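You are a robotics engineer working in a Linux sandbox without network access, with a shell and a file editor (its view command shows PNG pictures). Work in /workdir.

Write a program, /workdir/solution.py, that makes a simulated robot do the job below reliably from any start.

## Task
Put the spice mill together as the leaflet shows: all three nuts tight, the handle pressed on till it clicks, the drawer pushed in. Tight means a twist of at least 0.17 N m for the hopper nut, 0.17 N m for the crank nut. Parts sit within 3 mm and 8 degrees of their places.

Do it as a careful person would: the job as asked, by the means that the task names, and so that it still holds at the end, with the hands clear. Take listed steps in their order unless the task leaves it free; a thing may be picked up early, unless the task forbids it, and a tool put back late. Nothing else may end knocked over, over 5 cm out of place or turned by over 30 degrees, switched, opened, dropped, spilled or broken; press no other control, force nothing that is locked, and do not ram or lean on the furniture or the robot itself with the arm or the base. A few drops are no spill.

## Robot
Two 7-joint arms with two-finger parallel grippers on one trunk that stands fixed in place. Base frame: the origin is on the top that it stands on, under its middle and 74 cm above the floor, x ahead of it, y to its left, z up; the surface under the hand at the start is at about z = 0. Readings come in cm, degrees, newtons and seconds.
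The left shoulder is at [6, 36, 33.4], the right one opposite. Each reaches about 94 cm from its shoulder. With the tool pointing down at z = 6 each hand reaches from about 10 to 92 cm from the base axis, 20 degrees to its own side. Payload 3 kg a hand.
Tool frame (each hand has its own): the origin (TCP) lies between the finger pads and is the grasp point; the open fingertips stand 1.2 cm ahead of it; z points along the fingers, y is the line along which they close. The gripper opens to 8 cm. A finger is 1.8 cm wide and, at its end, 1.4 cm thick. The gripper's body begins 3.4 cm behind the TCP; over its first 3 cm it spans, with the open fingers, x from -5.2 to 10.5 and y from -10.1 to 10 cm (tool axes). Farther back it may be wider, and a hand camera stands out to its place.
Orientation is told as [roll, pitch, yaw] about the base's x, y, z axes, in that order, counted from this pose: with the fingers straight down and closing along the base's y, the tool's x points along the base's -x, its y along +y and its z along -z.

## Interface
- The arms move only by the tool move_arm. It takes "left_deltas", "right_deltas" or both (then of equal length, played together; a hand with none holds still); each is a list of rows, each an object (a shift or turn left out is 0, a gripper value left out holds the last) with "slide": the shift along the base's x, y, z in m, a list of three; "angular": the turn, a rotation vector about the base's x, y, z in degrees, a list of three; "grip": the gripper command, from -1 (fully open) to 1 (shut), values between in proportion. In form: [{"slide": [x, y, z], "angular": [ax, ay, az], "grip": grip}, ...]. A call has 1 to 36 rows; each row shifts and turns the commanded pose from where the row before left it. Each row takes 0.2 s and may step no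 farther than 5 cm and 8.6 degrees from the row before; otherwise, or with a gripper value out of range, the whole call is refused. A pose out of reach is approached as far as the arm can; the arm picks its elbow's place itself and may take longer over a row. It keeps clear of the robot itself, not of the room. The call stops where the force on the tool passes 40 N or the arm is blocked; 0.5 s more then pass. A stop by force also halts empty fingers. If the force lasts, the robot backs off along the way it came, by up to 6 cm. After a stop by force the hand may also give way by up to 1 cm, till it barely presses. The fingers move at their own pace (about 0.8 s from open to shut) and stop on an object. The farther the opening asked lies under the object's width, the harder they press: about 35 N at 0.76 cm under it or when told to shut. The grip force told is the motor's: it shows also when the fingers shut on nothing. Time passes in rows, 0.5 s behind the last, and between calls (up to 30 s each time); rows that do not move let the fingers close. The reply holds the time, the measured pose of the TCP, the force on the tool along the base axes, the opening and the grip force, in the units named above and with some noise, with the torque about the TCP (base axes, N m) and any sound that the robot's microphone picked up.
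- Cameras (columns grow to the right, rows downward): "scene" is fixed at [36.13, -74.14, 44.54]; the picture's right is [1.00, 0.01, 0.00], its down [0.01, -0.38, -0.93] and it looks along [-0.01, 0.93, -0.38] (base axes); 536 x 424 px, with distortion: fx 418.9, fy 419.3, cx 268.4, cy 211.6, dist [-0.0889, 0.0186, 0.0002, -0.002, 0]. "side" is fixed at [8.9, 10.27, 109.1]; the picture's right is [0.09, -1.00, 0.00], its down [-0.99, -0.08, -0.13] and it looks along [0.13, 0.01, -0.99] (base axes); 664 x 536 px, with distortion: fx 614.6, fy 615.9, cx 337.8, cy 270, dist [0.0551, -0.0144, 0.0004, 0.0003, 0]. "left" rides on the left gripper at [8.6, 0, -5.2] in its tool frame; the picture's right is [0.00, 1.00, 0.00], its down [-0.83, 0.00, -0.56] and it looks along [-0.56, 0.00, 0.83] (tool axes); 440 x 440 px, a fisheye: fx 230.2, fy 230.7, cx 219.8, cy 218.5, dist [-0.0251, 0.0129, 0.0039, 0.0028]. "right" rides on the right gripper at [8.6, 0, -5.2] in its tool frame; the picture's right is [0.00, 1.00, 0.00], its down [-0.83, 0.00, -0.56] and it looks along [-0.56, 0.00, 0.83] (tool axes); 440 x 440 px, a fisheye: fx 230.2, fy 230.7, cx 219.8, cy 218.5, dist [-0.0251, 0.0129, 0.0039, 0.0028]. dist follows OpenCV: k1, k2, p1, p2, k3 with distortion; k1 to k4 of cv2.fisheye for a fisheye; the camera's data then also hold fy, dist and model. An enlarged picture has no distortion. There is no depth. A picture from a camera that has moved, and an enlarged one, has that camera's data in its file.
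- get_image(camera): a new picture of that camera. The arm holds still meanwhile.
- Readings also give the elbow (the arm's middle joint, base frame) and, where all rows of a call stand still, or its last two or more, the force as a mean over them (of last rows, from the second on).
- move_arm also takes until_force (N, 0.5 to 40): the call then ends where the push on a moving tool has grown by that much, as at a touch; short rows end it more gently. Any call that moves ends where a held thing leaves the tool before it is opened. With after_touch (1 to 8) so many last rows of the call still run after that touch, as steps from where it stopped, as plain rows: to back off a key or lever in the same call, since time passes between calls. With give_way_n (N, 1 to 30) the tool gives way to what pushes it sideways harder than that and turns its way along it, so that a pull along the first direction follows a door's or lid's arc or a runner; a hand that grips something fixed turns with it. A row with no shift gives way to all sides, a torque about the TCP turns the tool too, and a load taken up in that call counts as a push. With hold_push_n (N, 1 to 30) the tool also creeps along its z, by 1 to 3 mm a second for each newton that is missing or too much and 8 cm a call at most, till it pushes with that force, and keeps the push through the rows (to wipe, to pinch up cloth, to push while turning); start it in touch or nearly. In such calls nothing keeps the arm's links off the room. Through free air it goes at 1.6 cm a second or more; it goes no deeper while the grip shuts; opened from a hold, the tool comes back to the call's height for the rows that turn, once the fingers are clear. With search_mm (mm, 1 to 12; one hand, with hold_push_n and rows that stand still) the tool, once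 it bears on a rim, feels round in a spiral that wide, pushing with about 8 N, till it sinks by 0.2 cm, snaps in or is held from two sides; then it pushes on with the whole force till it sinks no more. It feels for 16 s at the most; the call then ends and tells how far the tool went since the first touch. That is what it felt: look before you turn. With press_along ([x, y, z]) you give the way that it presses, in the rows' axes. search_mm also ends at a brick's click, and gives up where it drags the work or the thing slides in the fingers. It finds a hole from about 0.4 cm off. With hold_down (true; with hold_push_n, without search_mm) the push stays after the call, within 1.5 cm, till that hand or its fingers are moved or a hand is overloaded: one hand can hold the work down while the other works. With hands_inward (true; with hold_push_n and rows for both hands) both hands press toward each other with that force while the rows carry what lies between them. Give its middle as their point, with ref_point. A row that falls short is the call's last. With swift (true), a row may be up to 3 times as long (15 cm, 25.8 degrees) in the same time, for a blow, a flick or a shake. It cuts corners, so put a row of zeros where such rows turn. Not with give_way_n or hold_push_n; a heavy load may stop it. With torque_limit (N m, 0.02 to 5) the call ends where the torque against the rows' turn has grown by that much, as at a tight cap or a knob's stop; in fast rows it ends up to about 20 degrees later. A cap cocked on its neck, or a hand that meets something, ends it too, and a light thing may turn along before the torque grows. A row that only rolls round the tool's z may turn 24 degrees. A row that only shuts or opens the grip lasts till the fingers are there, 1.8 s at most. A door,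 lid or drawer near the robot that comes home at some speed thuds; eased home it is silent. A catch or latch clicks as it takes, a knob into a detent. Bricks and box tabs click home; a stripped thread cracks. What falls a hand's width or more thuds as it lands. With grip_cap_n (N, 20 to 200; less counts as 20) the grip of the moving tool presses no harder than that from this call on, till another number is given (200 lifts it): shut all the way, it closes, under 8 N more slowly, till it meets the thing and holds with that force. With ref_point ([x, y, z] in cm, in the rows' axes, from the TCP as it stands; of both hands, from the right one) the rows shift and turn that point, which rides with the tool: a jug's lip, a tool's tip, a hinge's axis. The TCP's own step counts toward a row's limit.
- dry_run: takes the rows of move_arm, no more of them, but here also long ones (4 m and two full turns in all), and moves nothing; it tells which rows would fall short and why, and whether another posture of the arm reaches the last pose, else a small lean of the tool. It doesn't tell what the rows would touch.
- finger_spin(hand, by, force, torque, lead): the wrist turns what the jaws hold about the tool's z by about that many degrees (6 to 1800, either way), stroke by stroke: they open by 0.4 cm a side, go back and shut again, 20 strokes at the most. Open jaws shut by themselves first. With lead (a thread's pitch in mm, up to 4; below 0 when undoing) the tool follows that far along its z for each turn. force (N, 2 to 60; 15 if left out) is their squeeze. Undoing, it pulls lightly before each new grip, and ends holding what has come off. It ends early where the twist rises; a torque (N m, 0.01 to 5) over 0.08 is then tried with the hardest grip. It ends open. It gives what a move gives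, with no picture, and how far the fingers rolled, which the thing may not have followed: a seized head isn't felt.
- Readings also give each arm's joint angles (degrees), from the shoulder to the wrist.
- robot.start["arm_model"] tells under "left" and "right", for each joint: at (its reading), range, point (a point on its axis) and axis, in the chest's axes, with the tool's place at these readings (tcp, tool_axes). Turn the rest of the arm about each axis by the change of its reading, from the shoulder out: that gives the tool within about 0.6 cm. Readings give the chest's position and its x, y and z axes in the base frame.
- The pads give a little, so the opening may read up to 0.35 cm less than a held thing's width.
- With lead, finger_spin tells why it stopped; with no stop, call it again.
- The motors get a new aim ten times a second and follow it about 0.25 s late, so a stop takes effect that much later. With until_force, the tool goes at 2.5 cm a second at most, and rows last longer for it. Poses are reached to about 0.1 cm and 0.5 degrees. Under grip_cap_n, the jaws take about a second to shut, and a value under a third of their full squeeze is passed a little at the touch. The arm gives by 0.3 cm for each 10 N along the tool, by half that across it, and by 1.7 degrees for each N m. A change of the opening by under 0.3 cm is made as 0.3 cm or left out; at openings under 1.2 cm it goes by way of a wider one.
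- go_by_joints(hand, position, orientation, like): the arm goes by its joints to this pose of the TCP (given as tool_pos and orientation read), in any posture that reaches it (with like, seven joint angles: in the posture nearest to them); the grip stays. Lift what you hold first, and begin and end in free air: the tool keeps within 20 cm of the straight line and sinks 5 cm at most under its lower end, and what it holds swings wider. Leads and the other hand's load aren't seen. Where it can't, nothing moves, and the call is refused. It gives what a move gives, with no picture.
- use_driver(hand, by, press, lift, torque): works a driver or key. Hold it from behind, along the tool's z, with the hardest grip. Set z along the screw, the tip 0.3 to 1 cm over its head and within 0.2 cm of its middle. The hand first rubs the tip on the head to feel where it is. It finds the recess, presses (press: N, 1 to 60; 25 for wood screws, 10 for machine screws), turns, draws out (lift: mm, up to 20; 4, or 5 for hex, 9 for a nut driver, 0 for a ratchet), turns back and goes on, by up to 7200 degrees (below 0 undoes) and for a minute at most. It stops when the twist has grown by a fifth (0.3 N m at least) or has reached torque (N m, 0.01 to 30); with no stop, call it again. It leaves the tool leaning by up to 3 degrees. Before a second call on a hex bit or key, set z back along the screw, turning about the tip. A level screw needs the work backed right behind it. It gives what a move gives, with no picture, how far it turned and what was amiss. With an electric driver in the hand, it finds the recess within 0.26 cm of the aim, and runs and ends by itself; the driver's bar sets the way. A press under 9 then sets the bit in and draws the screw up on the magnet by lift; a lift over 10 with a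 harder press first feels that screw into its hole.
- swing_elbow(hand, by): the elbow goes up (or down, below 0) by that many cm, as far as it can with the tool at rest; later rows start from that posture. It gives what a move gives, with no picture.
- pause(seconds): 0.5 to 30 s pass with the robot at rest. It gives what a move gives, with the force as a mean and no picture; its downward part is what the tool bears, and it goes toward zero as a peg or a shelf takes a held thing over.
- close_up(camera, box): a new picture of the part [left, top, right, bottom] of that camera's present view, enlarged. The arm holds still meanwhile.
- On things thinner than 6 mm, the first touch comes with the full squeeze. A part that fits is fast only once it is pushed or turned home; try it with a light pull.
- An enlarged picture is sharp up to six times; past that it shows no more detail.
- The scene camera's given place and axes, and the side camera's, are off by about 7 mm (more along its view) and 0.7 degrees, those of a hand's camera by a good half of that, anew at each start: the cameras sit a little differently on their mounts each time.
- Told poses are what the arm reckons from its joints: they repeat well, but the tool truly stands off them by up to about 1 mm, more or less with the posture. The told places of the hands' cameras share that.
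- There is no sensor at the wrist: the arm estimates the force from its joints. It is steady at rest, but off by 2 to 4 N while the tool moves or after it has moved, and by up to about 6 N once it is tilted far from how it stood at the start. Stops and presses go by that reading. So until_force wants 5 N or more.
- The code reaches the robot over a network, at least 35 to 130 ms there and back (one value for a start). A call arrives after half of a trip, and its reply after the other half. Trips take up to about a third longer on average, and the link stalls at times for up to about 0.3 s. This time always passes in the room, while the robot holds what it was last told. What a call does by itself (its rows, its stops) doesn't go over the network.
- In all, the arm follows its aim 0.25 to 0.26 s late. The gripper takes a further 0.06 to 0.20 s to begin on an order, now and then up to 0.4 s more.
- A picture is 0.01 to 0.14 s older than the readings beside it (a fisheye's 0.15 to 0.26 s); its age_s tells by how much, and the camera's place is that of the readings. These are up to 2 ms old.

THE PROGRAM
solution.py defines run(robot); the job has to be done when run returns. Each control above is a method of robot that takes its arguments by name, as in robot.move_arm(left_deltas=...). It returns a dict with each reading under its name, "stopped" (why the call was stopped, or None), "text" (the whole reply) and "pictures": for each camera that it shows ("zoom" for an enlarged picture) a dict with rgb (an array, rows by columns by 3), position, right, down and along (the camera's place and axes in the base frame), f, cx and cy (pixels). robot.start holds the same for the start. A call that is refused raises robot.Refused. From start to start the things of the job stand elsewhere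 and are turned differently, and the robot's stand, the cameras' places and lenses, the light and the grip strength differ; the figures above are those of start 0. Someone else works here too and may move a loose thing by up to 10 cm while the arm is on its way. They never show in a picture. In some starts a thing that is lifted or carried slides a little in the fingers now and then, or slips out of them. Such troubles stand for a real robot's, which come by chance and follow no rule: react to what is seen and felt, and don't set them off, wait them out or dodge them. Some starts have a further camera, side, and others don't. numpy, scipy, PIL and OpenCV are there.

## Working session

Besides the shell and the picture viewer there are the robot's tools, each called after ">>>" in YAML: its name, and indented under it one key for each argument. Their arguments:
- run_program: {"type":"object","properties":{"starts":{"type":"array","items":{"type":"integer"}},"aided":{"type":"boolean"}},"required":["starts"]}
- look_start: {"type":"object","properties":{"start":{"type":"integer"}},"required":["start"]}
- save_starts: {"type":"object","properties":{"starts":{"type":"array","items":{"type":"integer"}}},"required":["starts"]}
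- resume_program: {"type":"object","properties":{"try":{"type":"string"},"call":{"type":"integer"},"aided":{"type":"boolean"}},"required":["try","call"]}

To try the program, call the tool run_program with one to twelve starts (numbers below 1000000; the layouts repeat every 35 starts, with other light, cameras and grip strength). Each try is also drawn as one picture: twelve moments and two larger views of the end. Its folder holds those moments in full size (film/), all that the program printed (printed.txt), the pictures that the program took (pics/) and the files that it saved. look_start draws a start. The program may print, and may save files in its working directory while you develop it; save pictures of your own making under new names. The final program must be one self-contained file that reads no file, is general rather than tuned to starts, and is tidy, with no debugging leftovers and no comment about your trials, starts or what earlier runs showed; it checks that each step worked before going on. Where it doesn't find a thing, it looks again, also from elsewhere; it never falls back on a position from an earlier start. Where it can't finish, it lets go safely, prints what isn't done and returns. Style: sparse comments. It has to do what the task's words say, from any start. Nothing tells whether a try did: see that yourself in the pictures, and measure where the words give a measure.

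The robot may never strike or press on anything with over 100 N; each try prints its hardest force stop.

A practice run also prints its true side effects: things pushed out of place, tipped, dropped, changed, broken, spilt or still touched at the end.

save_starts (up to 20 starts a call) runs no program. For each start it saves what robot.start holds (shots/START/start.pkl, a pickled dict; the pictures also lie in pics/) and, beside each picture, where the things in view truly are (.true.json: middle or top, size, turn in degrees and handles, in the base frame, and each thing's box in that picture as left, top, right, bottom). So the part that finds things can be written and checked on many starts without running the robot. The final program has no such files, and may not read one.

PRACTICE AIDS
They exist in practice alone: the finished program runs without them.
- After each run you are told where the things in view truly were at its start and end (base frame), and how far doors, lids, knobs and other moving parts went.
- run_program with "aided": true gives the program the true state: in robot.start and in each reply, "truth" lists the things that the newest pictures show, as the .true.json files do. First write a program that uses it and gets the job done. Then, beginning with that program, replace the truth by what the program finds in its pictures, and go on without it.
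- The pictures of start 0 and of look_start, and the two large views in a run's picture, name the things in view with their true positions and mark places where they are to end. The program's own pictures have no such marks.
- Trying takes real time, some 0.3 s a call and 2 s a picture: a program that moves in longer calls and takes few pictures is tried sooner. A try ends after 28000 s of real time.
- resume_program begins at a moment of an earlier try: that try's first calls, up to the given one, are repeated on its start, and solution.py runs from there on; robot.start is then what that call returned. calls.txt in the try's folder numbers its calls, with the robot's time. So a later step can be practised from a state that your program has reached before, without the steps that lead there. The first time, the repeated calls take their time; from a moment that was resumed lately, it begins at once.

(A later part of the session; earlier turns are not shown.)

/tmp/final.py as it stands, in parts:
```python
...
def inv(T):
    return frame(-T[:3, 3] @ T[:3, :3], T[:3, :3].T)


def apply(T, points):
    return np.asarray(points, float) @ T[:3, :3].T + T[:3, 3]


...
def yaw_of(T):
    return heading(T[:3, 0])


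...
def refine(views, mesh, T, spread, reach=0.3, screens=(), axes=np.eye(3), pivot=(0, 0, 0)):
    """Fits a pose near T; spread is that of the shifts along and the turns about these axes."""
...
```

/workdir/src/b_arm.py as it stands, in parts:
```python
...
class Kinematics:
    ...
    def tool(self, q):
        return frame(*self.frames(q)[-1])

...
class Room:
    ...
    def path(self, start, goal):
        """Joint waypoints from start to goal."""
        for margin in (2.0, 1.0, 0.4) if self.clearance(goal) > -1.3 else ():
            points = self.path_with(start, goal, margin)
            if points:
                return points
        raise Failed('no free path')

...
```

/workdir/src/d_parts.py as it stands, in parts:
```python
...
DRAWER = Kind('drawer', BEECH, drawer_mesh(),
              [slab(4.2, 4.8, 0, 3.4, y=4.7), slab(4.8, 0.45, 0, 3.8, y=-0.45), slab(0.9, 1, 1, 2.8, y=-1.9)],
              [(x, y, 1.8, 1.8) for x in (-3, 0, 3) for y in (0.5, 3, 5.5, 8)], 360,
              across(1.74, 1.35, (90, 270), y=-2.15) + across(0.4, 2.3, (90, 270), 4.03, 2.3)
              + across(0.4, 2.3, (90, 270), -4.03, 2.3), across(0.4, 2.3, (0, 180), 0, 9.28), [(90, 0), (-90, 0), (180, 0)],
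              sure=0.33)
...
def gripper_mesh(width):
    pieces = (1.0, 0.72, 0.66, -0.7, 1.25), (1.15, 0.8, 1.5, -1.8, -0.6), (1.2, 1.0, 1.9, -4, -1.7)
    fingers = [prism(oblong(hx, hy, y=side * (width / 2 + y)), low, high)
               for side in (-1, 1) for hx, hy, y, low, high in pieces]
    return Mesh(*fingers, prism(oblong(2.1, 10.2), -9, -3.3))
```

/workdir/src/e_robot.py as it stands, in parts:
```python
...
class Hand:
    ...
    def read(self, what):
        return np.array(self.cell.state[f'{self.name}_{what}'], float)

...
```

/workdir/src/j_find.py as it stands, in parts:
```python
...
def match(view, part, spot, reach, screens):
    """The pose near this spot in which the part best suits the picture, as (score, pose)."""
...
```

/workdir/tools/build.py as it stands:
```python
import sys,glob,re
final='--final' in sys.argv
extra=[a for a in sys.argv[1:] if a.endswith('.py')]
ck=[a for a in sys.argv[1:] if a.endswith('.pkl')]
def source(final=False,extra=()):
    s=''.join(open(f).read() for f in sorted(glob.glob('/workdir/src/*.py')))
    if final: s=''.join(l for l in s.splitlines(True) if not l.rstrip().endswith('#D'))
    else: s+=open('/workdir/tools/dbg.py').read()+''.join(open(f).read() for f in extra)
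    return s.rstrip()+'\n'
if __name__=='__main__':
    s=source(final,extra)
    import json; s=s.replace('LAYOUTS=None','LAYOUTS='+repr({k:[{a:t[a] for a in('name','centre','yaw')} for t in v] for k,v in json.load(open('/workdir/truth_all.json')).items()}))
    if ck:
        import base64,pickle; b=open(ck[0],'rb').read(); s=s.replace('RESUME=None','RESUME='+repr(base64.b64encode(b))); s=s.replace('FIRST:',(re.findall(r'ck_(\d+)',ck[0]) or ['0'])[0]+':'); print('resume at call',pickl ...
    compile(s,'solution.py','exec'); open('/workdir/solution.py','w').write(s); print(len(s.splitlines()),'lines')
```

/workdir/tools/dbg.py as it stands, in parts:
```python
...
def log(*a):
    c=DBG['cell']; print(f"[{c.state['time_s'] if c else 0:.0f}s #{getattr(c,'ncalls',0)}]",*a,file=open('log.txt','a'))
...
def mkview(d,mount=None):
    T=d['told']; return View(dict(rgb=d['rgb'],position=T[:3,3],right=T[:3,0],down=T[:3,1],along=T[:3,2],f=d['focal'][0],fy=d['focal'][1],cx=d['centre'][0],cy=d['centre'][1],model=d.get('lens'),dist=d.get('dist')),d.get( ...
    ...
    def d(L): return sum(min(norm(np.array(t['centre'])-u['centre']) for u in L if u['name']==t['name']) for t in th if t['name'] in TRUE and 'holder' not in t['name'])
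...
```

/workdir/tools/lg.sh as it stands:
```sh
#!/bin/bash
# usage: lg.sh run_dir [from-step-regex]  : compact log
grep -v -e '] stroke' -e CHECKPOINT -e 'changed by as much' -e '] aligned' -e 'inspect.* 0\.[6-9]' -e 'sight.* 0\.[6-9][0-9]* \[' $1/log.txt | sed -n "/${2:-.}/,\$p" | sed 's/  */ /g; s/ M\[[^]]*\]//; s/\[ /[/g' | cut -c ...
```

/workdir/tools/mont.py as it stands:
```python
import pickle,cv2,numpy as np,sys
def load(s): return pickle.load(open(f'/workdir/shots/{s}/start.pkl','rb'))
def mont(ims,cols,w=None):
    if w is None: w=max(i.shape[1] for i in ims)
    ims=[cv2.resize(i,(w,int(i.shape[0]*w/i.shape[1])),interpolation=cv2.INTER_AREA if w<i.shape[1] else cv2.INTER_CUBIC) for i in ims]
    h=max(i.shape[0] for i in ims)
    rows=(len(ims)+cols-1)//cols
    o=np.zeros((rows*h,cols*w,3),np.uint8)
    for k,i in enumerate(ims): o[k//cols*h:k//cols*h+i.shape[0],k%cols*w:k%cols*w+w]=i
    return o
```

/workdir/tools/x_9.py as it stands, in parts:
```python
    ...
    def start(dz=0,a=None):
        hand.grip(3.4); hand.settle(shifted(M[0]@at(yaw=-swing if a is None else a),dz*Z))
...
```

```bash
cd /workdir; tools/lg.sh runs/071_start209 "STEP drawer" 210 | head -60; echo; tools/lg.sh runs/071_start224 "STEP drawer" 210 | head -50
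```

```text
[1266s #889] STEP drawer pushed in
[1266s #889] shift drawer left 1.73 [29.11 -36.23 2.63] ypr[-101.2 -20. 0. ] [48. -39.32 0. ] ypr[0. 0. 0.]
[1288s #899] gripped pos[29.24, -36.5, 2.62] o[0.0, -20.0, -101.2] F[0.4, 2.2, -0.5] w0.37 g39.8
[1299s #908] put pos[44.04, -36.88, 2.6] o[-0.1, -20.0, -89.9] F[-0.5, 2.0, 2.9] w0.37 g39.5
[1302s #910] fit plan drawer right 1.12 1.74 [0. -2.24 1.69] ypr[-90. 15. 0.]
[1322s #925] gripped pos[47.98, -41.26, 1.66] o[-0.4, 14.9, -90.1] F[-0.3, -0.8, -0.5] w1.66 g40.5
[1332s #932] showing 0.042
[1342s #940] inspect drawer 0.56 change [-0.2 0.08 -0.05] ypr[0.5 -0.6 -0.6] 
[1343s #941] showing 0.168
[1354s #951] pecked [0. 0. 0.] 1.03 pos[43.33, 7.17, 2.7] o[-0.7, 14.5, 69.2] F[1.7, -2.0, -2.4] w1.66 g39.4
[1360s #955] pecked [-0. 0. -0.1] 1.0 pos[43.33, 7.13, 2.59] o[-0.5, 14.7, 69.0] F[2.3, -0.8, -0.2] w1.66 g40.4
[1369s #963] pecked [-0.1 0.04 -0.1 ] 0.96 pos[43.22, 7.13, 2.69] o[-0.5, 14.7, 69.2] F[2.0, -2.1, -2.4] w1.64 g40.6
[1378s #970] pecked [0.1 -0.04 -0.1 ] 0.97 pos[43.37, 7.09, 2.65] o[-0.5, 14.8, 69.3] F[2.6, -1.2, -1.5] w1.64 g39.9
[1386s #977] pecked [-0.21 0.08 -0.1 ] 0.99 pos[43.03, 7.23, 2.65] o[-0.6, 14.7, 69.3] F[0.3, -1.7, -3.6] w1.64 g39.6
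[1394s #984] pecked [0.21 -0.08 -0.1 ] 0.94 pos[43.49, 7.01, 2.64] o[-0.5, 15.1, 69.2] F[2.4, -1.4, -2.8] w1.64 g40.2
[1404s #992] pecked [-0.31 0.12 -0.1 ] 0.97 pos[42.98, 7.23, 2.6] o[-0.4, 14.6, 69.1] F[1.3, -2.5, -4.1] w1.64 g39.9
[1411s #997] pecked [0.31 -0.12 -0.1 ] 0.9 pos[43.59, 6.93, 2.64] o[-0.4, 14.2, 69.0] F[1.6, -1.9, -2.3] w1.64 g40.2
[1420s #1005] pecked [-0. 0. -0.35] 0.97 pos[43.23, 7.14, 2.36] o[-0.3, 15.0, 69.2] F[2.0, -2.0, -2.4] w1.64 g40.0
[1426s #1009] pecked [-0.1 0.04 -0.35] 0.96 pos[43.18, 7.14, 2.38] o[-0.5, 14.4, 69.1] F[0.9, -1.5, -2.8] w1.64 g39.8
[1435s #1017] pecked [0.1 -0.04 -0.35] 0.93 pos[43.4, 7.03, 2.42] o[-0.6, 14.6, 69.0] F[0.8, -2.5, -2.0] w1.64 g40.0
[1445s #1025] pecked [-0.21 0.08 -0.35] 0.93 pos[43.09, 7.15, 2.4] o[-0.4, 14.5, 69.1] F[1.5, -0.9, -1.3] w1.64 g39.8
[1453s #1032] pecked [0.21 -0.08 -0.35] 0.96 pos[43.46, 7.04, 2.35] o[-0.3, 14.6, 69.7] F[1.2, -2.5, -3.4] w1.64 g40.5
[1459s #1036] pecked [-0.31 0.12 -0.35] 0.96 pos[43.02, 7.2, 2.41] o[-0.6, 14.6, 69.4] F[1.8, -1.4, -2.9] w1.64 g39.9
[1466s #1041] pecked [0.31 -0.12 -0.35] 0.83 pos[43.59, 6.86, 2.37] o[-0.6, 14.9, 69.1] F[2.2, -2.7, -3.1] w1.64 g39.6
[1467s #1042] FAILED the drawer does not go in
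[1480s #1053] found case 0.66 0.7 True [1. 0.43 0.98] [37. -9.]
[1497s #1063] put pos[31.15, 35.28, 1.62] o[-0.3, 14.9, -150.3] F[1.2, -0.5, 1.0] w1.64 g39.8
[1500s #1065] fit plan drawer right 1.78 1.74 [0. -2.24 1.69] ypr[-90. 15. 0.]
[1503s #1069] sight drawer 0.55 [33.09 36.36 -0. ] ypr[-63.4 0. 0. ] moved [-0.03 -0.03 -0. ] ypr[-3.4 0. 0. ]
[1509s #1072] gripped pos[31.08, 35.34, 1.64] o[-0.1, 14.7, -153.7] F[0.7, -2.4, -1.2] w1.64 g40.5
[1511s #1075] inspect drawer 0.54 change [-0.11 -0.05 0.06] ypr[0. 0. 0.] 
[1516s #1077] showing 0.038
[1524s #1085] inspect drawer 0.58 change [-0.13 0.03 0.02] ypr[0.4 -0.8 -0.4] 
[1527s #1087] showing 0.162
[1528s #1089] inspect drawer 0.55 change [-0.14 0.04 -0. ] ypr[0.5 -0.3 -0.3] 
[1535s #1094] pecked [0. 0. 0.] 1.06 pos[43.34, 7.24, 2.73] o[-0.1, 14.7, 69.1] F[1.1, -0.7, -5.3] w1.64 g40.2
[1544s #1102] pecked [-0. 0. -0.1] 1.05 pos[43.32, 7.23, 2.5] o[-0.1, 14.6, 69.1] F[2.0, -2.2, -2.4] w1.64 g40.1
[1550s #1106] pecked [-0.1 0.04 -0.1 ] 1.01 pos[43.24, 7.22, 2.65] o[-0.1, 14.9, 69.1] F[2.6, -1.9, -1.8] w1.64 g39.7
[1558s #1113] pecked [0.1 -0.04 -0.1 ] 1.03 pos[43.45, 7.16, 2.62] o[-0.1, 14.4, 69.5] F[2.4, -1.8, -1.8] w1.64 g40.1
[1567s #1121] pecked [-0.21 0.08 -0.1 ] 1.04 pos[43.12, 7.29, 2.55] o[0.1, 14.6, 69.0] F[1.4, -3.6, -3.2] w1.64 g40.3
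[1574s #1126] pecked [0.21 -0.08 -0.1 ] 0.94 pos[43.43, 7.07, 2.65] o[-0.2, 14.6, 69.2] F[1.3, -2.5, -2.1] w1.64 g40.5
[1582s #1132] pecked [-0.31 0.12 -0.1 ] 0.97 pos[42.93, 7.29, 2.57] o[0.1, 14.6, 69.2] F[0.7, -2.3, -3.0] w1.64 g40.0
[1590s #1139] pecked [0.31 -0.12 -0.1 ] 0.91 pos[43.6, 6.98, 2.6] o[-0.1, 14.8, 69.1] F[0.8, -1.9, -3.8] w1.64 g39.8
[1600s #1147] pecked [-0. 0. -0.35] 0.93 pos[43.29, 7.11, 2.33] o[-0.2, 14.9, 69.1] F[0.1, -1.6, -1.8] w1.64 g40.1
[1607s #1153] pecked [-0.1 0.04 -0.35] 0.93 pos[43.22, 7.14, 2.32] o[-0.2, 14.7, 69.2] F[0.6, -2.1, -3.2] w1.64 g39.9
[1614s #1158] pecked [0.1 -0.04 -0.35] 0.86 pos[43.41, 7.0, 2.39] o[0.0, 14.1, 69.0] F[1.1, -1.7, -2.3] w1.64 g39.7
[1624s #1166] pecked [-0.21 0.08 -0.35] 0.87 pos[43.02, 7.15, 2.34] o[-0.4, 14.6, 68.9] F[2.6, -2.4, -2.5] w1.64 g39.6
[1633s #1174] pecked [0.21 -0.08 -0.35] 0.84 pos[43.44, 6.96, 2.36] o[-0.3, 14.3, 69.2] F[1.3, -2.2, -2.8] w1.64 g40.1
[1643s #1182] pecked [-0.31 0.12 -0.35] 0.86 pos[42.92, 7.17, 2.36] o[-0.3, 15.0, 69.2] F[2.5, -1.7, -2.6] w1.64 g39.9
[1651s #1188] pecked [0.31 -0.12 -0.35] 0.78 pos[43.54, 6.87, 2.34] o[-0.3, 14.7, 69.1] F[0.9, -1.8, -4.2] w1.64 g40.4
[1652s #1189] FAILED the drawer does not go in
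[1661s #1198] inspect drawer 0.26 change [0.04 0.03 0. ] ypr[0. 0. 0.] 
[1666s #1201] put pos[31.16, 35.15, 1.58] o[0.0, 14.6, -150.2] F[1.3, -1.7, -2.3] w1.64 g40.4
[1677s #1209] found case 0.67 0.69 True [1. 0.43 0.98] [37. -9.]
[1682s #1213] found drawer 0.68 0.67 True [1. 0.9 1. ] [33. 36.]
[1682s #1213] fit plan drawer right 2.19 1.74 [-0. -2.24 1.69] ypr[-90. 15. 0.]
[1705s #1226] gripped pos[31.12, 35.28, 1.66] o[0.1, 15.1, -154.8] F[1.6, -2.4, -2.4] w1.64 g39.5
[1707s #1229] inspect drawer 0.57 change [-0.02 -0.09 0.02] ypr[0. 0. 0.] 
[1712s #1231] showing 0.046
[1721s #1239] inspect drawer 0.59 change [-0.12 0.11 0.08] ypr[0. 0. 0.] 

[1494s #1121] STEP drawer pushed in
[1494s #1121] shift drawer right 2.93 [42.13 -22.88 2.63] ypr[44.3 20. 0. ] [37.32 -28. 0. ] ypr[90. 0. 0.]
[1512s #1129] gripped pos[42.14, -22.98, 2.6] o[0.0, 20.0, 44.5] F[1.1, 1.9, 4.1] w0.36 g34.7
[1522s #1138] put pos[35.07, -24.0, 2.61] o[-0.2, 20.0, -0.2] F[0.0, 0.4, 0.4] w0.36 g34.9
[1524s #1140] fit plan drawer left 2.55 0.4 [4.03 2.12 2.6 ] ypr[-90. 30. 0.]
[1544s #1153] gripped pos[35.01, -24.0, 2.61] o[-0.2, 30.2, -0.3] F[0.6, -0.8, -1.1] w0.36 g35.0
[1552s #1158] showing 0.248
[1567s #1171] showing 0.382
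[1581s #1183] pecked [0. 0. 0.] -0.27 pos[23.81, -5.19, 3.6] o[-0.4, 30.3, -174.3] F[-1.7, -1.1, -1.2] w0.36 g34.6
[1583s #1185] slid [-0.95 -0.08 0.02] pos[25.18, -5.09, 3.62] o[-0.1, 29.9, -174.0] F[-1.9, -1.0, -2.5] w0.36 g35.2
[1583s #1185] FAILED the drawer does not go in
[1599s #1197] found case 0.7 0.72 True [0.97 0.41 0.94] [35. 0.]
[1615s #1205] put pos[33.14, -24.07, 2.83] o[-0.1, 29.8, -0.1] F[0.4, -1.0, 0.0] w0.36 g35.2
[1618s #1207] fit plan drawer left 2.96 0.4 [4.03 2.12 2.6 ] ypr[-90. 30. 0.]
[1628s #1216] gripped pos[32.88, -24.1, 2.64] o[0.1, 30.3, -0.1] F[0.9, -0.5, -0.5] w0.36 g35.4
[1636s #1222] showing 0.246
[1649s #1233] showing 0.248
[1660s #1244] pecked [0. 0. 0.] 1.17 pos[22.34, -5.36, 3.66] o[0.0, 30.1, -174.0] F[-1.1, -2.9, -3.4] w0.36 g35.7
[1668s #1252] pecked [0. -0. -0.1] 1.22 pos[22.29, -5.37, 3.5] o[0.2, 30.5, -173.9] F[-2.5, -1.7, 0.3] w0.36 g34.6
[1676s #1260] pecked [0.01 -0.11 -0.1 ] 1.21 pos[22.31, -5.49, 3.5] o[0.1, 30.1, -174.0] F[1.1, -2.8, -1.0] w0.36 g35.3
[1687s #1268] pecked [-0.01 0.11 -0.1 ] -0.11 pos[23.62, -5.25, 3.53] o[0.1, 30.2, -174.1] F[-3.2, -0.6, -1.2] w0.36 g34.8
[1690s #1270] slid [-0.03 -0.05 0.05] pos[26.05, -4.94, 3.58] o[0.1, 30.1, -174.3] F[-1.4, -3.1, -1.7] w0.36 g35.2
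[1706s #1277] closed 0.13559831377037854 pos[24.88, -1.23, 3.53] o[-0.1, 42.9, -159.3] F[-2.5, -3.0, -0.2] w0.0 g27.5 [0.11 -9.9 3.36] ypr[-75. 43. 0.]
[1716s #1285] offset drawer 0.64 [-0.05 0.16 -0.01] ypr[-0.2 -0.1 -0.3]
[1717s #1286] STEP crank left along the case
[1721s #1290] crank 0.76 [0.16 0.05 0.01] ypr[-0.6 1.6 -0.3]
```

```bash
cd /workdir; for f in runs/0[5-7]*/log.txt; do awk -v f=${f:5:12} '/gripped/{g=$0; n=0; insp=0} /inspect/{insp++} /showing|aligned/{n=1} /says.*left the tool/{t=$1; call=$3} /FAILED.*slipped/{split(g,a," "); print f, $1, call, $5,$6, "grip@", a[1], "insp",insp, "atmill",n}' $f; done; grep -c "pecked" runs/06[12]*/log.txt runs/07*/log.txt | awk -F: '$2>3' ; sed -n '/STEP drawer/,$p' runs/071_start209/log.txt | grep -v pecked | sed 's/  */ /g' | cut -c1-170 | grep "sight case\|inspect\|fit plan\|FAILED\|slid\|sight drawer" | tail -62
```

```text
051_start12/ [530s move_arm hopper nut grip@ [528s insp 0 atmill 0
051_start12/ [570s move_arm hopper nut grip@ [568s insp 0 atmill 0
051_start27/ [477s move_arm hopper nut grip@ [475s insp 0 atmill 0
051_start5/l [133s move_arm burr ring grip@ [132s insp 0 atmill 0
057_start13/ [180s move_arm hopper slipped grip@ [179s insp 0 atmill 0
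057_start13/ [262s go_by_joints hopper nut grip@ [258s insp 1 atmill 0
057_start17/ [992s move_arm crank slipped grip@ [990s insp 0 atmill 0
057_start17/ [1137s move_arm crank slipped grip@ [1136s insp 0 atmill 0
057_start24/ [112s move_arm hopper slipped grip@ [101s insp 2 atmill 0
057_start24/ [204s go_by_joints burr ring grip@ [199s insp 1 atmill 0
057_start24/ [307s go_by_joints burr ring grip@ [302s insp 1 atmill 0
057_start3/l [122s move_arm hopper nut grip@ [121s insp 0 atmill 0
057_start3/l [1099s move_arm crank slipped grip@ [1098s insp 0 atmill 0
059_start13/ [546s move_arm hopper nut grip@ [534s insp 2 atmill 0
061_start80/ [1123s go_by_joints handle slipped grip@ [1120s insp 1 atmill 0
062_start106 [947s move_arm crank slipped grip@ [946s insp 0 atmill 0
062_start120 [1002s move_arm crank slipped grip@ [1000s insp 0 atmill 0
062_start127 [170s move_arm burr ring grip@ [160s insp 2 atmill 1
062_start136 [492s go_by_joints hopper nut grip@ [488s insp 1 atmill 0
068_start106 [203s go_by_joints hopper nut grip@ [199s insp 1 atmill 0
070_start156 [330s go_by_joints hopper nut grip@ [324s insp 1 atmill 0
070_start164 [374s go_by_joints hopper slipped grip@ [370s insp 1 atmill 0
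070_start164 [659s go_by_joints hopper nut grip@ [655s insp 1 atmill 0
070_start164 [1352s move_arm handle slipped grip@ [1351s insp 0 atmill 0
070_start165 [191s go_by_joints crank nut grip@ [186s insp 1 atmill 0
070_start165 [491s move_arm hopper slipped grip@ [490s insp 0 atmill 0
070_start170 [1551s go_by_joints drawer slipped grip@ [1545s insp 1 atmill 0
071_start200 [164s move_arm hopper nut grip@ [163s insp 0 atmill 0
071_start201 [373s move_arm hopper nut grip@ [372s insp 0 atmill 0
071_start212 [732s move_arm hopper nut grip@ [730s insp 0 atmill 0
runs/061_start76/log.txt:11
runs/061_start80/log.txt:19
runs/061_start88/log.txt:15
runs/061_start89/log.txt:4
runs/061_start91/log.txt:7
runs/062_start105/log.txt:5
runs/062_start108/log.txt:6
runs/062_start137/log.txt:8
runs/070_start142/log.txt:6
runs/070_start164/log.txt:17
runs/070_start174/log.txt:5
runs/070_start197/log.txt:15
runs/071_start200/log.txt:4
runs/071_start201/log.txt:4
runs/071_start209/log.txt:92
runs/071_start224/log.txt:6
[1282s #895] sight drawer 0.77 [ 32.74 -39.64 -0. ] ypr[-11.2 0. 0. ] moved [ 0.2 -0.23 0. ] ypr[0. 0. 0.]
[1291s #902] inspect drawer 0.77 change [-0.04 0.01 -0.14] ypr[0. 0. 0.] 
[1294s #905] inspect drawer 0.75 change [-0.04 -0.03 -0.06] ypr[0. 0. 0.] 
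[1302s #910] fit plan drawer right 1.12 1.74 [ 0. -2.24 1.69] ypr[-90. 15. 0.]
[1313s #918] sight drawer 0.63 [ 47.99 -39.03 0. ] ypr[0.1 0. 0. ] moved [-0.01 0.29 0. ] ypr[0.1 0. 0. ]
[1324s #928] inspect drawer 0.55 change [-0.09 -0.05 -0.04] ypr[ 0.8 -0.3 0.1] 
[1337s #936] sight case 0.64 [37.42 -8.73 -0. ] ypr[159.5 0. 0. ] moved [ 0.01 -0.01 0. ] ypr[-0.5 0. 0. ]
[1342s #940] inspect drawer 0.56 change [-0.2 0.08 -0.05] ypr[ 0.5 -0.6 -0.6] 
[1344s #943] inspect drawer 0.58 change [-0.16 0.05 -0. ] ypr[ 0.7 -0.5 -0.5] 
[1467s #1042] FAILED the drawer does not go in
[1491s #1060] inspect drawer 0.33 change [ 0.04 0.11 -0.12] ypr[ 1.3 -1.5 0.8] 
[1500s #1065] fit plan drawer right 1.78 1.74 [ 0. -2.24 1.69] ypr[-90. 15. 0.]
[1503s #1069] sight drawer 0.55 [33.09 36.36 -0. ] ypr[-63.4 0. 0. ] moved [-0.03 -0.03 -0. ] ypr[-3.4 0. 0. ]
[1511s #1075] inspect drawer 0.54 change [-0.11 -0.05 0.06] ypr[0. 0. 0.] 
[1520s #1081] sight case 0.64 [37.47 -8.72 -0.01] ypr[159.5 0. 0. ] moved [-0. -0.03 -0.01] ypr[-0.7 0. 0. ]
[1524s #1085] inspect drawer 0.58 change [-0.13 0.03 0.02] ypr[ 0.4 -0.8 -0.4] 
[1528s #1089] inspect drawer 0.55 change [-0.14 0.04 -0. ] ypr[ 0.5 -0.3 -0.3] 
[1652s #1189] FAILED the drawer does not go in
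[1661s #1198] inspect drawer 0.26 change [0.04 0.03 0. ] ypr[0. 0. 0.] 
[1682s #1213] fit plan drawer right 2.19 1.74 [-0. -2.24 1.69] ypr[-90. 15. 0.]
[1695s #1219] sight drawer 0.63 [33.16 36.25 -0. ] ypr[-65.2 0. 0. ] moved [ 0.05 -0.11 0. ] ypr[-0.2 0. 0. ]
[1707s #1229] inspect drawer 0.57 change [-0.02 -0.09 0.02] ypr[0. 0. 0.] 
[1716s #1235] sight case 0.64 [37.44 -8.74 -0.01] ypr[159.6 0. 0. ] moved [ 0. -0.01 -0.01] ypr[-0.7 0. 0. ]
[1721s #1239] inspect drawer 0.59 change [-0.12 0.11 0.08] ypr[0. 0. 0.] 
[1724s #1243] inspect drawer 0.57 change [-0.02 0.09 0.04] ypr[0. 0. 0.] 
[1844s #1343] FAILED the drawer does not go in
[1870s #1361] inspect drawer 0.27 change [ 0.02 0.02 -0.01] ypr[0. 0. 0.] 
[1878s #1366] fit plan drawer right 2.58 1.74 [ 0. -2.24 1.69] ypr[-90. 15. 0.]
[1881s #1370] sight drawer 0.57 [33.29 36.27 -0. ] ypr[-65.2 0. 0. ] moved [ 0.14 0.11 -0. ] ypr[-5.2 0. 0. ]
[1889s #1376] inspect drawer 0.58 change [-0.14 -0.05 0.03] ypr[0. 0. 0.] 
[1898s #1382] sight case 0.63 [37.43 -8.71 -0. ] ypr[159.7 0. 0. ] moved [ 0.03 -0.03 -0. ] ypr[-0.6 0. 0. ]
[1903s #1386] inspect drawer 0.6 change [-0.17 0.07 0.09] ypr[ 0.2 -0.7 -0.3] 
[1906s #1389] inspect drawer 0.57 change [-0.14 0.06 0.02] ypr[ 0.1 0.2 -0.4] 
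[2016s #1476] FAILED the drawer does not go in
[2026s #1485] inspect drawer 0.27 change [-0.01 0.02 -0. ] ypr[0. 0. 0.] 
[2048s #1500] fit plan drawer right 3.01 1.74 [ 0. -2.24 1.69] ypr[-90. 15. 0.]
[2061s #1506] sight drawer 0.61 [33.14 36.32 -0. ] ypr[-64.4 0. 0. ] moved [ 0.04 -0.1 0. ] ypr[-0.1 0. 0. ]
[2072s #1517] inspect drawer 0.49 change [ 0.13 -0.07 0.15] ypr[ 0.7 -0.2 0. ] 
[2081s #1523] sight case 0.66 [37.46 -8.74 -0. ] ypr[159.6 0. 0. ] moved [ 0.01 0.01 -0. ] ypr[-0.6 0. 0. ]
[2086s #1527] inspect drawer 0.53 change [0.1 0.09 0.15] ypr[ 0.2 -0.3 -0.6] 
[2091s #1533] inspect drawer 0.56 change [0.08 0.06 0.1 ] ypr[ 0.5 -0.2 -0.5] 
[2205s #1630] FAILED the drawer does not go in
[2230s #1648] inspect drawer 0.22 change [0.07 0.06 0.05] ypr[0. 0. 0.] 
[2238s #1653] fit plan drawer right 3.38 1.74 [ 0. -2.24 1.69] ypr[-90. 15. 0.]
[2241s #1657] sight drawer 0.61 [33.34 36.28 0. ] ypr[-65.3 0. 0. ] moved [0.15 0.15 0. ] ypr[-5.3 0. 0. ]
[2252s #1667] inspect drawer 0.57 change [-0.07 -0.08 0.08] ypr[0. 0. 0.] 
[2262s #1673] sight case 0.68 [37.48 -8.75 -0.01] ypr[159.6 0. 0. ] moved [-0.01 -0.01 -0.01] ypr[-0.7 0. 0. ]
[2267s #1677] inspect drawer 0.59 change [-0.07 0.09 0.11] ypr[0. 0. 0.] 
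[2269s #1680] inspect drawer 0.55 change [-0.07 0.07 0.03] ypr[ 0.3 -0.3 -0.4] 
[2391s #1784] FAILED the drawer does not go in
[2400s #1793] inspect drawer 0.25 change [ 0.04 0.06 -0.01] ypr[0. 0. 0.] 
[2436s #1812] sight drawer 0.72 [33.39 36.37 -0. ] ypr[-65. 0. 0.] moved [0.01 0.07 0. ] ypr[-0.2 0. 0. ]
[2447s #1822] inspect drawer 0.71 change [-0.14 -0. 0.04] ypr[0. 0. 0.] 
[2455s #1828] inspect drawer 0.72 change [ 0.01 -0.13 0. ] ypr[ 0.5 -0.4 0.7] 
[2463s #1833] fit plan drawer right 0.98 1.74 [ 0. -2.4 1.68] ypr[-90. 45. 0.]
[2475s #1840] sight drawer 0.67 [ 39.38 -33.83 -0. ] ypr[90.1 0. 0. ] moved [ 0.17 -0.06 -0. ] ypr[0.1 0. 0. ]
[2485s #1848] inspect drawer 0.67 change [0.01 0.02 0.06] ypr[0. 0. 0.] 
[2495s #1855] sight case 0.66 [37.43 -8.71 -0.02] ypr[160. 0. 0.] moved [ 0.07 -0.03 -0.02] ypr[-0.3 0. 0. ]
[2499s #1859] inspect drawer 0.71 change [-0.1 0.05 0.08] ypr[0. 0. 0.] 
[2502s #1862] inspect drawer 0.66 change [-0.11 0.01 0.05] ypr[0. 0. 0.] 
[2512s #1868] slid [ 0. -0.03 0.08] pos[42.02, 3.96, 2.72] o[1.2, 44.7, 71.1] F[2.3, -3.6, -3.7] M[0.4, 0.64, -0.1] w1.66 g40.2
[2540s #1883] sight case 0.71 [37.44 -8.82 -0.03] ypr[160.3 0. 0. ] moved [-0.05 0.1 -0.01] ypr[0.3 0. 0. ]
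```

```bash
cd /workdir; ls runs/071_start209/*.png | sed 's/.*\///; s/.png//' | tail -62 | tr '\n' ' '; cat tools/m.py
```

```text
d117_wide d118_far_case d119_held_drawer d120_sight_drawer d121_held_drawer d122_sight_case d123_held_drawer d124_held_drawer d125_held_drawer d126_wide d127_far_case d128_wide d129_far_drawer d130_sight_drawer d131_held_drawer d132_sight_case d133_held_drawer d134_held_drawer d135_wide d136_far_case d137_held_drawer d138_sight_drawer d139_held_drawer d140_sight_case d141_held_drawer d142_held_drawer d143_held_drawer d144_wide d145_far_case d146_wide d147_far_drawer d148_sight_drawer d149_held_drawer d150_sight_case d151_held_drawer d152_held_drawer d153_wide d154_far_case d155_held_drawer d156_sight_drawer d157_held_drawer d158_sight_case d159_held_drawer d160_held_drawer d161_held_drawer d162_wide d163_far_case d164_wide d165_far_drawer d166_sight_drawer d167_held_drawer d168_held_drawer d169_sight_drawer d170_held_drawer d171_sight_case d172_held_drawer d173_held_drawer d174_sight_case d175_seat_drawer d176_crank d177_crank film import sys,glob,os
sys.path.insert(0,'/workdir/tools')
from mont import *
# usage: m.py dir cols width gamma names...
d,cols,w,g=sys.argv[1],int(sys.argv[2]),int(sys.argv[3]),float(sys.argv[4])
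ims=[]
for n in sys.argv[5:]:
    for f in sorted(glob.glob(f'{d}/{n}.png')):
        im=(255*(cv2.imread(f)/255.)**g).astype(np.uint8)
        im=cv2.resize(im,(w,int(im.shape[0]*w/im.shape[1])),interpolation=cv2.INTER_AREA if w<im.shape[1] else cv2.INTER_CUBIC)
        cv2.putText(im,f.replace(d,'')[:-4][-28:],(3,14),0,0.45,(0,255,255),1); ims.append(im)
cv2.imwrite('/workdir/v/m.png',mont(ims,cols,w))
```

```bash
cd /workdir; python3 tools/m.py runs/071_start209 3 560 1 d120* d121* d122* d124* d125* d173*
```

```text
(no output)
```

View /workdir/v/m.png

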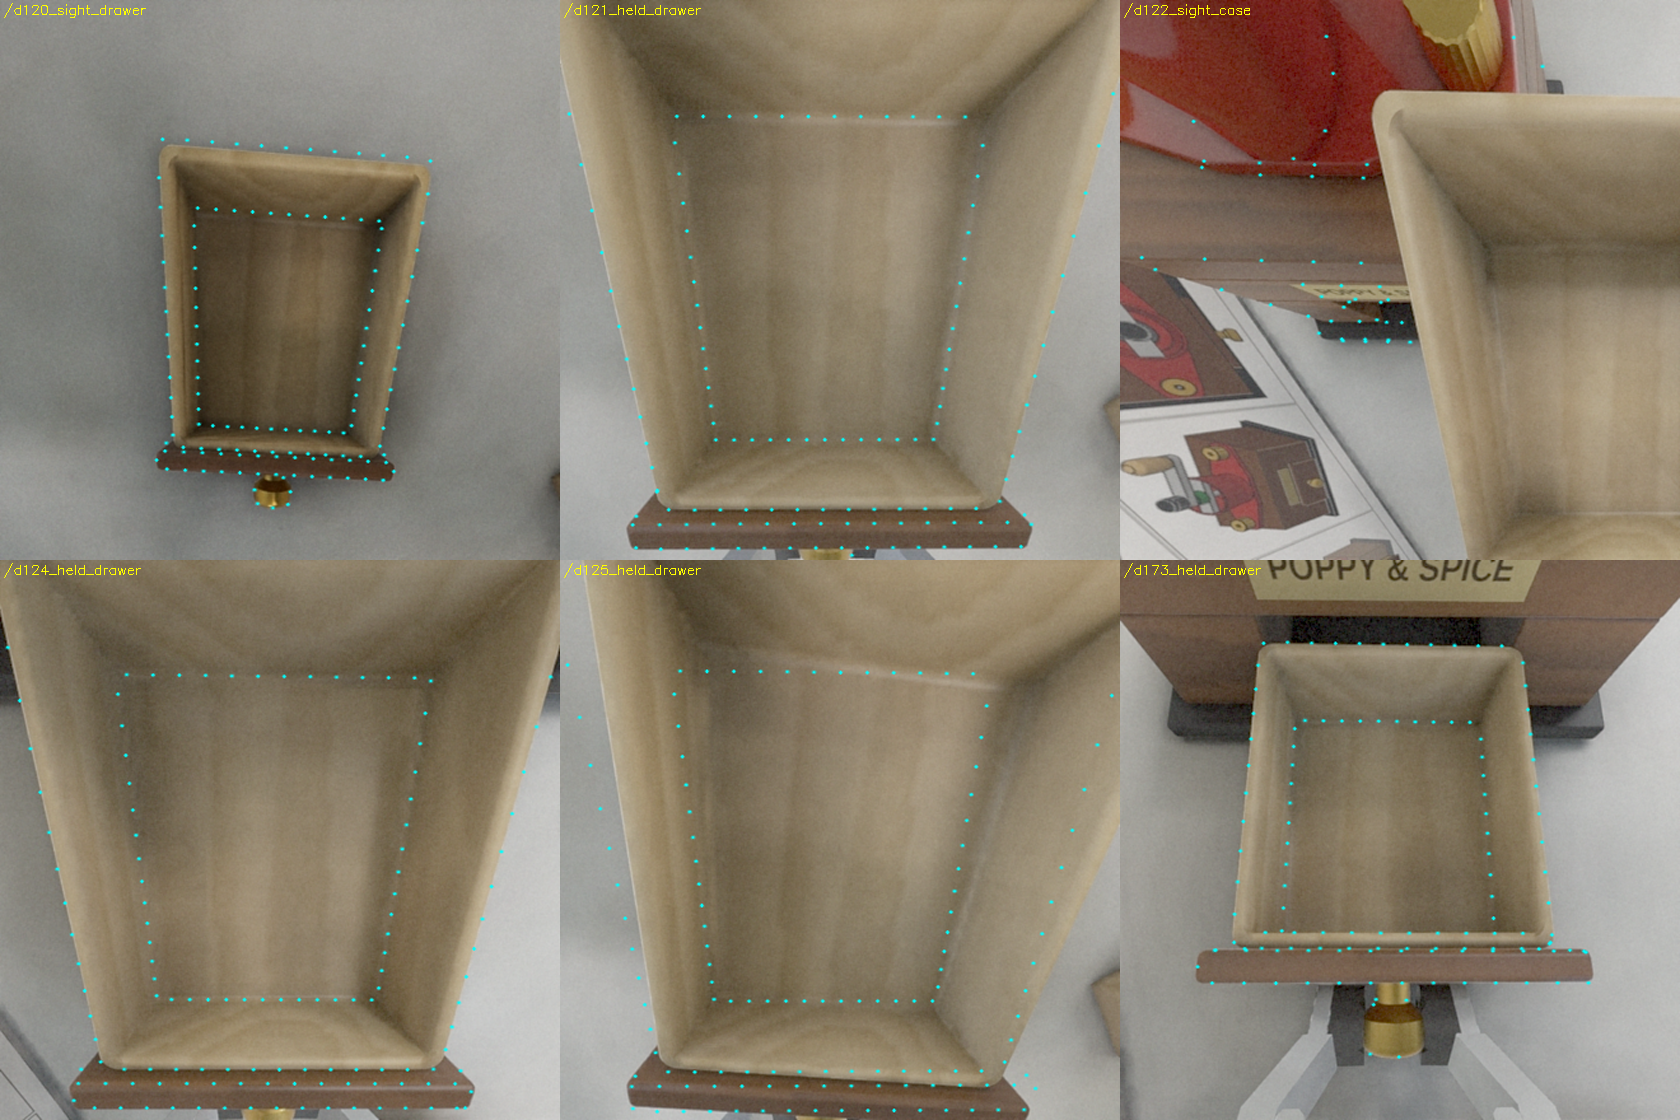

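```bash
cd /workdir; cat > /tmp/dr.py <<'E'
import glob,re,numpy as np
rows=[]
for f in sorted(glob.glob('runs/06[12]*/log.txt')+glob.glob('runs/07*/log.txt')):
    L=open(f).read(); 
    if 'STEP drawer' not in L: continue
    L=L[L.index('STEP drawer'):]
    for seg in L.split('fit plan drawer')[1:]:
        h=seg.split('\n')[0]; m=re.match(r' (\w+) ([\d.]+) ([\d.]+) \[(.*?)\] ypr\[(.*?)\]',h)
        p=re.findall(r'pecked \[(.*?)\] (\S+)',seg); ch=re.findall(r'inspect drawer (\S+) change \[(.*?)\] ypr\[(.*?)\]',seg.split('pecked')[0])
        if not p: continue
        ok='slid' in seg and 'does not go in' not in seg
        y=np.array(m[5].split(),float); g=np.array(m[4].split(),float)
        rows.append((float(m[3]),round(g[0]),int(y[0]),int(y[1]),f[5:17],m[1][0],len(p),ok,' '.join(p[-1][0].split()),ch[-1][0],' '.join(ch[-1][1].split()),'|',' '.join(ch[-1][2].split())))
for r in sorted(rows): print(*r)
E
python3 /tmp/dr.py
```

```text
0.4 -4 -90 30 061_start78/ r 1 True 0. 0. 0. 0.66 -0.02 -0.02 0.02 | 0. 0. 0.
0.4 -4 -90 30 062_start120 r 1 True 0. 0. 0. 0.76 -0.01 -0.06 0.02 | 0. 0. 0.
0.4 4 -90 30 061_start76/ l 1 True 0. 0. 0. 0.65 -0.1 -0.08 0.01 | 0. 0. 0.
0.4 4 -90 30 070_start174 r 4 True 0.1 -0.04 -0.1 0.71 -0.12 0.01 0.07 | 0. 0. 0.
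0.4 4 -90 30 071_start224 l 1 False 0. 0. 0. 0.69 -0.11 0.04 0.09 | 0. 0. 0.
0.4 4 -90 30 071_start224 l 4 True -0.01 0.11 -0.1 0.64 -0.14 0.06 0.05 | 0. 0. 0.
0.4 4 90 -15 071_start200 r 3 True -0.02 0.11 -0.1 0.62 -0.08 0.03 -0.05 | 0. 0. 0.
1.74 0 -90 15 061_start80/ l 15 False -0.33 -0.04 -0.35 0.6 -0.15 0.03 -0.04 | 0.7 -0.2 -0.2
1.74 0 -90 15 061_start80/ r 3 True 0.11 0.01 -0.1 0.63 -0.01 0.04 -0.03 | 0. 0. 0.
1.74 0 -90 15 061_start84/ l 1 True 0. 0. 0. 0.56 -0.04 0.02 0.04 | 0. 0. 0.
1.74 0 -90 15 061_start90/ r 1 True 0. 0. 0. 0.64 -0.12 -0.03 0. | 0. 0. 0.
1.74 0 -90 15 061_start91/ r 6 True -0.22 0. -0.1 0.57 0.03 0.04 0.03 | 0. 0. 0.
1.74 0 -90 15 062_start106 l 2 True 0. -0. -0.1 0.62 -0.04 0.01 0.05 | 0. 0. 0.
1.74 0 -90 15 062_start108 l 5 True 0.05 0.21 -0.1 0.63 -0.06 -0.11 0.02 | 0. 0. 0.
1.74 0 -90 15 062_start127 r 1 True 0. 0. 0. 0.58 -0.05 -0.04 -0.01 | 0. 0. 0.
1.74 0 -90 15 070_start142 l 5 True -0.09 0.2 -0.1 0.67 -0.12 -0.05 -0.04 | -0.5 -0.2 0.3
1.74 0 -90 15 070_start152 l 1 True 0. 0. 0. 0.59 -0.05 0.02 0.11 | 0. 0. 0.
1.74 0 -90 15 070_start164 l 15 False 0.05 -0.33 -0.35 0.63 -0.07 0.02 0.03 | -0.5 -0.3 0.5
1.74 0 -90 15 070_start164 r 1 True 0. 0. 0. 0.63 -0.09 0. 0.04 | 0. 0. 0.
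1.74 0 -90 15 070_start168 r 1 True 0. 0. 0. 0.58 -0.12 -0.03 0.01 | 0. 0. 0.
1.74 0 -90 15 070_start170 r 1 True 0. 0. 0. 0.63 -0.08 -0.05 -0.02 | 0. 0. 0.
1.74 0 -90 15 070_start197 r 1 True 0. 0. 0. 0.57 -0.13 0.04 0.02 | 0. 0. 0.
1.74 0 -90 15 071_start203 r 2 True -0. -0. -0.1 0.59 -0.1 0.01 0.01 | 0.4 0.2 -0.3
1.74 0 -90 15 071_start205 r 1 True 0. 0. 0. 0.56 -0.12 -0.04 -0.05 | 0.4 -0.4 -0.3
1.74 0 -90 15 071_start209 r 15 False 0.31 -0.11 -0.35 0.56 0.08 0.06 0.1 | 0.5 -0.2 -0.5
1.74 0 -90 15 071_start209 r 15 False 0.31 -0.11 -0.35 0.57 -0.14 0.06 0.02 | 0.1 0.2 -0.4
1.74 0 -90 15 071_start209 r 15 False 0.31 -0.12 -0.35 0.55 -0.07 0.07 0.03 | 0.3 -0.3 -0.4
1.74 0 -90 15 071_start209 r 15 False 0.31 -0.12 -0.35 0.55 -0.14 0.04 -0. | 0.5 -0.3 -0.3
1.74 0 -90 15 071_start209 r 15 False 0.31 -0.12 -0.35 0.57 -0.02 0.09 0.04 | 0. 0. 0.
1.74 0 -90 15 071_start209 r 15 False 0.31 -0.12 -0.35 0.58 -0.16 0.05 -0. | 0.7 -0.5 -0.5
1.74 0 -90 15 071_start213 l 1 True 0. 0. 0. 0.58 -0.07 -0.01 0.01 | 0. 0. 0.
1.74 0 -90 15 071_start230 r 1 True 0. 0. 0. 0.57 -0.17 -0.03 -0.04 | 0.6 -0.3 -0.4
1.74 0 -90 30 061_start13/ l 1 True 0. 0. 0. 0.59 -0.05 0. 0.09 | 0. 0. 0.
1.74 0 -90 45 062_start137 r 7 True 0.32 0.09 -0.1 0.67 -0.13 -0.12 0.1 | 0. 0. 0.
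1.74 0 -90 45 071_start209 r 1 True 0. 0. 0. 0.66 -0.11 0.01 0.05 | 0. 0. 0.
1.74 0 90 0 061_start79/ l 1 True 0. 0. 0. 0.55 -0.09 0.04 -0. | 0. 0. 0.
1.74 0 90 0 061_start88/ r 1 True 0. 0. 0. 0.58 -0.02 0. -0.07 | 0. 0. 0.
1.74 0 90 0 061_start89/ r 3 True 0.02 -0.11 -0.1 0.5 -0.2 0.02 -0.02 | -0.5 2.3 0.1
1.74 0 90 0 062_start105 r 4 True -0. 0.11 -0.1 0.53 0.04 -0.06 -0.08 | 0.1 -0.2 -0.1
1.74 0 90 0 062_start116 l 2 True 0. -0. -0.1 0.59 -0.15 -0.03 -0. | 0.4 1.5 0.2
1.74 0 90 0 062_start131 r 1 True 0. 0. 0. 0.6 0.07 0.04 -0.1 | 0. 0. 0.
1.74 0 90 0 062_start134 r 2 True -0. -0. -0.1 0.56 -0.09 0.04 -0.08 | 0. 0. 0.
1.74 0 90 0 062_start136 l 2 True 0. -0. -0.1 0.59 -0.05 -0.03 -0.01 | 0. 0. 0.
1.74 0 90 0 070_start157 l 2 True -0. 0. -0.1 0.64 -0.05 -0.01 -0.11 | 0. 0. 0.
1.74 0 90 0 071_start186 l 1 True 0. 0. 0. 0.6 -0.07 -0.01 -0.11 | 0. 0. 0.
1.74 0 90 0 071_start201 r 3 True 0. -0.11 -0.1 0.59 -0.1 0.11 -0.01 | 0. 0. 0.
1.74 0 90 0 071_start204 r 1 True 0. 0. 0. 0.62 -0.04 0.05 -0.1 | 0. 0. 0.
1.74 0 90 0 071_start211 l 1 True 0. 0. 0. 0.6 -0.06 0. -0.06 | 0. 0. 0.
```

```bash
cd /workdir; cat > /tmp/t.py <<'E'
from lib import *
import re
tries=[(0,0)]+[(x,z) for z in(-.1,-.35) for x in(0,.11,-.11,.22,-.22,.33,-.33)]
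rows=[]
for f in sorted(glob.glob('../runs/06[12]*/log.txt')+glob.glob('../runs/07*/log.txt')):
    L=open(f).read(); D=os.path.dirname(f)
    if 'STEP drawer' not in L: continue
    dumps=sorted(glob.glob(D+'/d*_held_drawer.pkl'),key=lambda s:int(re.findall(r'/d(\d+)_',s)[0]))
    pos=[m.start() for m in re.finditer('inspect drawer',L)]
    if len(pos)!=len(dumps): print('skip',f); continue
    for m in re.finditer(r'fit plan drawer (\w+) ([\d.]+) ([\d.]+) \[(.*?)\] ypr\[(.*?)\]',L):
        seg=L[m.end():].split('fit plan')[0]
        if 'pecked' not in seg: continue
        first=m.end()+seg.index('pecked'); k=max(i for i,p in enumerate(pos) if p<first)
        n=seg.count('pecked'); out=[]
        for kk in (k-1,k):
            d=pickle.load(open(dumps[kk],'rb')); v=mkview(d); T=d['before']; tool=d['tool']
            sc,P=refine([v],DRAWER.mesh,T,(.15,.15,.15,1,1,3),.25,[(gripper_mesh(d['w']),tool)],T[:3,:3],apply(inv(T),tool[:3,3]))
            e=apply(inv(T)@P,(0,9.48,1.7))-(0,9.48,1.7); out+=[round(e[0],2)]
        y=np.array(m[5].split(),float)
        rows.append((m[3],int(y[0]),int(y[1]),D[8:],m[1][0],'n',n,'x',tries[n-1][0] if n<15 else None,'meas',*out,'z',round(e[2],2),'yaw',round(yaw_of(inv(T)@P),1),round(sc,2)))
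for r in sorted(rows,key=lambda r:r[:4]): print(*r)
E
cd tools; OMP_NUM_THREADS=1 PYTHONPATH=.:$PYTHONPATH python3 /tmp/t.py
```

```text
0.4 -90 30 061_start76 l n 1 x 0 meas -0.02 -0.08 z -0.06 yaw -0.0 0.65
0.4 -90 30 061_start78 r n 1 x 0 meas 0.04 -0.03 z -0.04 yaw 0.1 0.66
0.4 -90 30 062_start120 r n 1 x 0 meas -0.03 -0.07 z -0.01 yaw 0.2 0.76
0.4 -90 30 070_start174 r n 4 x -0.11 meas 0.05 0.04 z -0.07 yaw -0.2 0.71
0.4 -90 30 071_start224 l n 1 x 0 meas 0.02 0.05 z -0.08 yaw -0.1 0.7
0.4 -90 30 071_start224 l n 4 x -0.11 meas 0.03 0.08 z -0.07 yaw -0.1 0.67
0.4 90 -15 071_start200 r n 3 x 0.11 meas -0.08 -0.06 z 0.05 yaw 0.2 0.63
1.74 -90 15 061_start80 l n 15 x None meas 0.23 0.18 z -0.03 yaw -0.8 0.63
1.74 -90 15 061_start80 r n 3 x 0.11 meas -0.02 0.04 z -0.01 yaw 0.2 0.64
1.74 -90 15 061_start84 l n 1 x 0 meas 0.03 0.03 z -0.09 yaw -0.1 0.59
1.74 -90 15 061_start90 r n 1 x 0 meas -0.0 -0.03 z -0.06 yaw 0.0 0.66
1.74 -90 15 061_start91 r n 6 x -0.22 meas 0.08 0.07 z -0.02 yaw -0.5 0.58
1.74 -90 15 062_start106 l n 2 x 0 meas 0.17 0.0 z -0.09 yaw 0.0 0.62
1.74 -90 15 062_start108 l n 5 x 0.22 meas -0.02 -0.11 z -0.02 yaw 0.1 0.64
1.74 -90 15 062_start127 r n 1 x 0 meas -0.08 -0.05 z -0.01 yaw 0.3 0.6
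1.74 -90 15 070_start142 l n 5 x 0.22 meas -0.13 -0.17 z -0.02 yaw 0.6 0.7
1.74 -90 15 070_start152 l n 1 x 0 meas 0.01 0.02 z -0.14 yaw 0.2 0.61
1.74 -90 15 070_start164 l n 15 x None meas -0.11 -0.1 z -0.11 yaw 0.6 0.67
1.74 -90 15 070_start164 r n 1 x 0 meas 0.02 0.02 z -0.07 yaw -0.2 0.64
1.74 -90 15 070_start168 r n 1 x 0 meas -0.0 0.0 z -0.06 yaw -0.3 0.59
1.74 -90 15 070_start170 r n 1 x 0 meas -0.05 -0.06 z -0.01 yaw 0.1 0.64
1.74 -90 15 070_start197 r n 1 x 0 meas 0.03 0.03 z -0.1 yaw -0.0 0.58
1.74 -90 15 071_start203 r n 2 x 0 meas 0.14 0.11 z 0.01 yaw -0.5 0.62
1.74 -90 15 071_start205 r n 1 x 0 meas 0.07 0.07 z -0.06 yaw -0.5 0.59
1.74 -90 15 071_start209 r n 15 x None meas 0.24 0.22 z -0.15 yaw -0.8 0.61
1.74 -90 15 071_start209 r n 15 x None meas 0.14 0.17 z -0.1 yaw -0.6 0.59
1.74 -90 15 071_start209 r n 15 x None meas 0.11 0.09 z -0.05 yaw -0.2 0.61
1.74 -90 15 071_start209 r n 15 x None meas 0.11 0.1 z -0.02 yaw -0.2 0.6
1.74 -90 15 071_start209 r n 15 x None meas 0.16 0.19 z -0.1 yaw -0.6 0.6
1.74 -90 15 071_start209 r n 15 x None meas 0.1 0.15 z -0.1 yaw -0.4 0.58
1.74 -90 15 071_start213 l n 1 x 0 meas 0.04 0.04 z -0.1 yaw -0.4 0.6
1.74 -90 15 071_start230 r n 1 x 0 meas 0.16 0.12 z -0.06 yaw -0.7 0.61
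1.74 -90 30 061_start13 l n 1 x 0 meas -0.1 0.01 z -0.13 yaw -0.0 0.59
1.74 -90 45 062_start137 r n 7 x 0.33 meas -0.16 -0.13 z -0.18 yaw -0.0 0.7
1.74 -90 45 071_start209 r n 1 x 0 meas 0.03 -0.01 z -0.14 yaw 0.2 0.69
1.74 90 0 061_start79 l n 1 x 0 meas -0.09 -0.1 z -0.04 yaw 0.4 0.57
1.74 90 0 061_start88 r n 1 x 0 meas 0.05 0.02 z -0.01 yaw -0.1 0.59
1.74 90 0 061_start89 r n 3 x 0.11 meas -0.07 -0.11 z -0.08 yaw 0.5 0.47
1.74 90 0 062_start105 r n 4 x -0.11 meas 0.09 0.11 z -0.01 yaw -0.3 0.52
1.74 90 0 062_start116 l n 2 x 0 meas 0.14 0.13 z -0.07 yaw -0.5 0.56
1.74 90 0 062_start131 r n 1 x 0 meas -0.07 -0.09 z 0.1 yaw 0.3 0.59
1.74 90 0 062_start134 r n 2 x 0 meas -0.09 -0.09 z 0.02 yaw 0.3 0.55
1.74 90 0 062_start136 l n 2 x 0 meas 0.03 0.03 z -0.05 yaw -0.0 0.61
1.74 90 0 070_start157 l n 2 x 0 meas -0.07 -0.04 z 0.07 yaw 0.3 0.63
1.74 90 0 071_start186 l n 1 x 0 meas 0.03 -0.06 z 0.1 yaw 0.4 0.62
1.74 90 0 071_start201 r n 3 x 0.11 meas -0.34 -0.28 z -0.11 yaw 1.2 0.58
1.74 90 0 071_start204 r n 1 x 0 meas -0.0 0.01 z 0.12 yaw -0.4 0.63
1.74 90 0 071_start211 l n 1 x 0 meas -0.11 0.01 z -0.08 yaw -0.0 0.54
```

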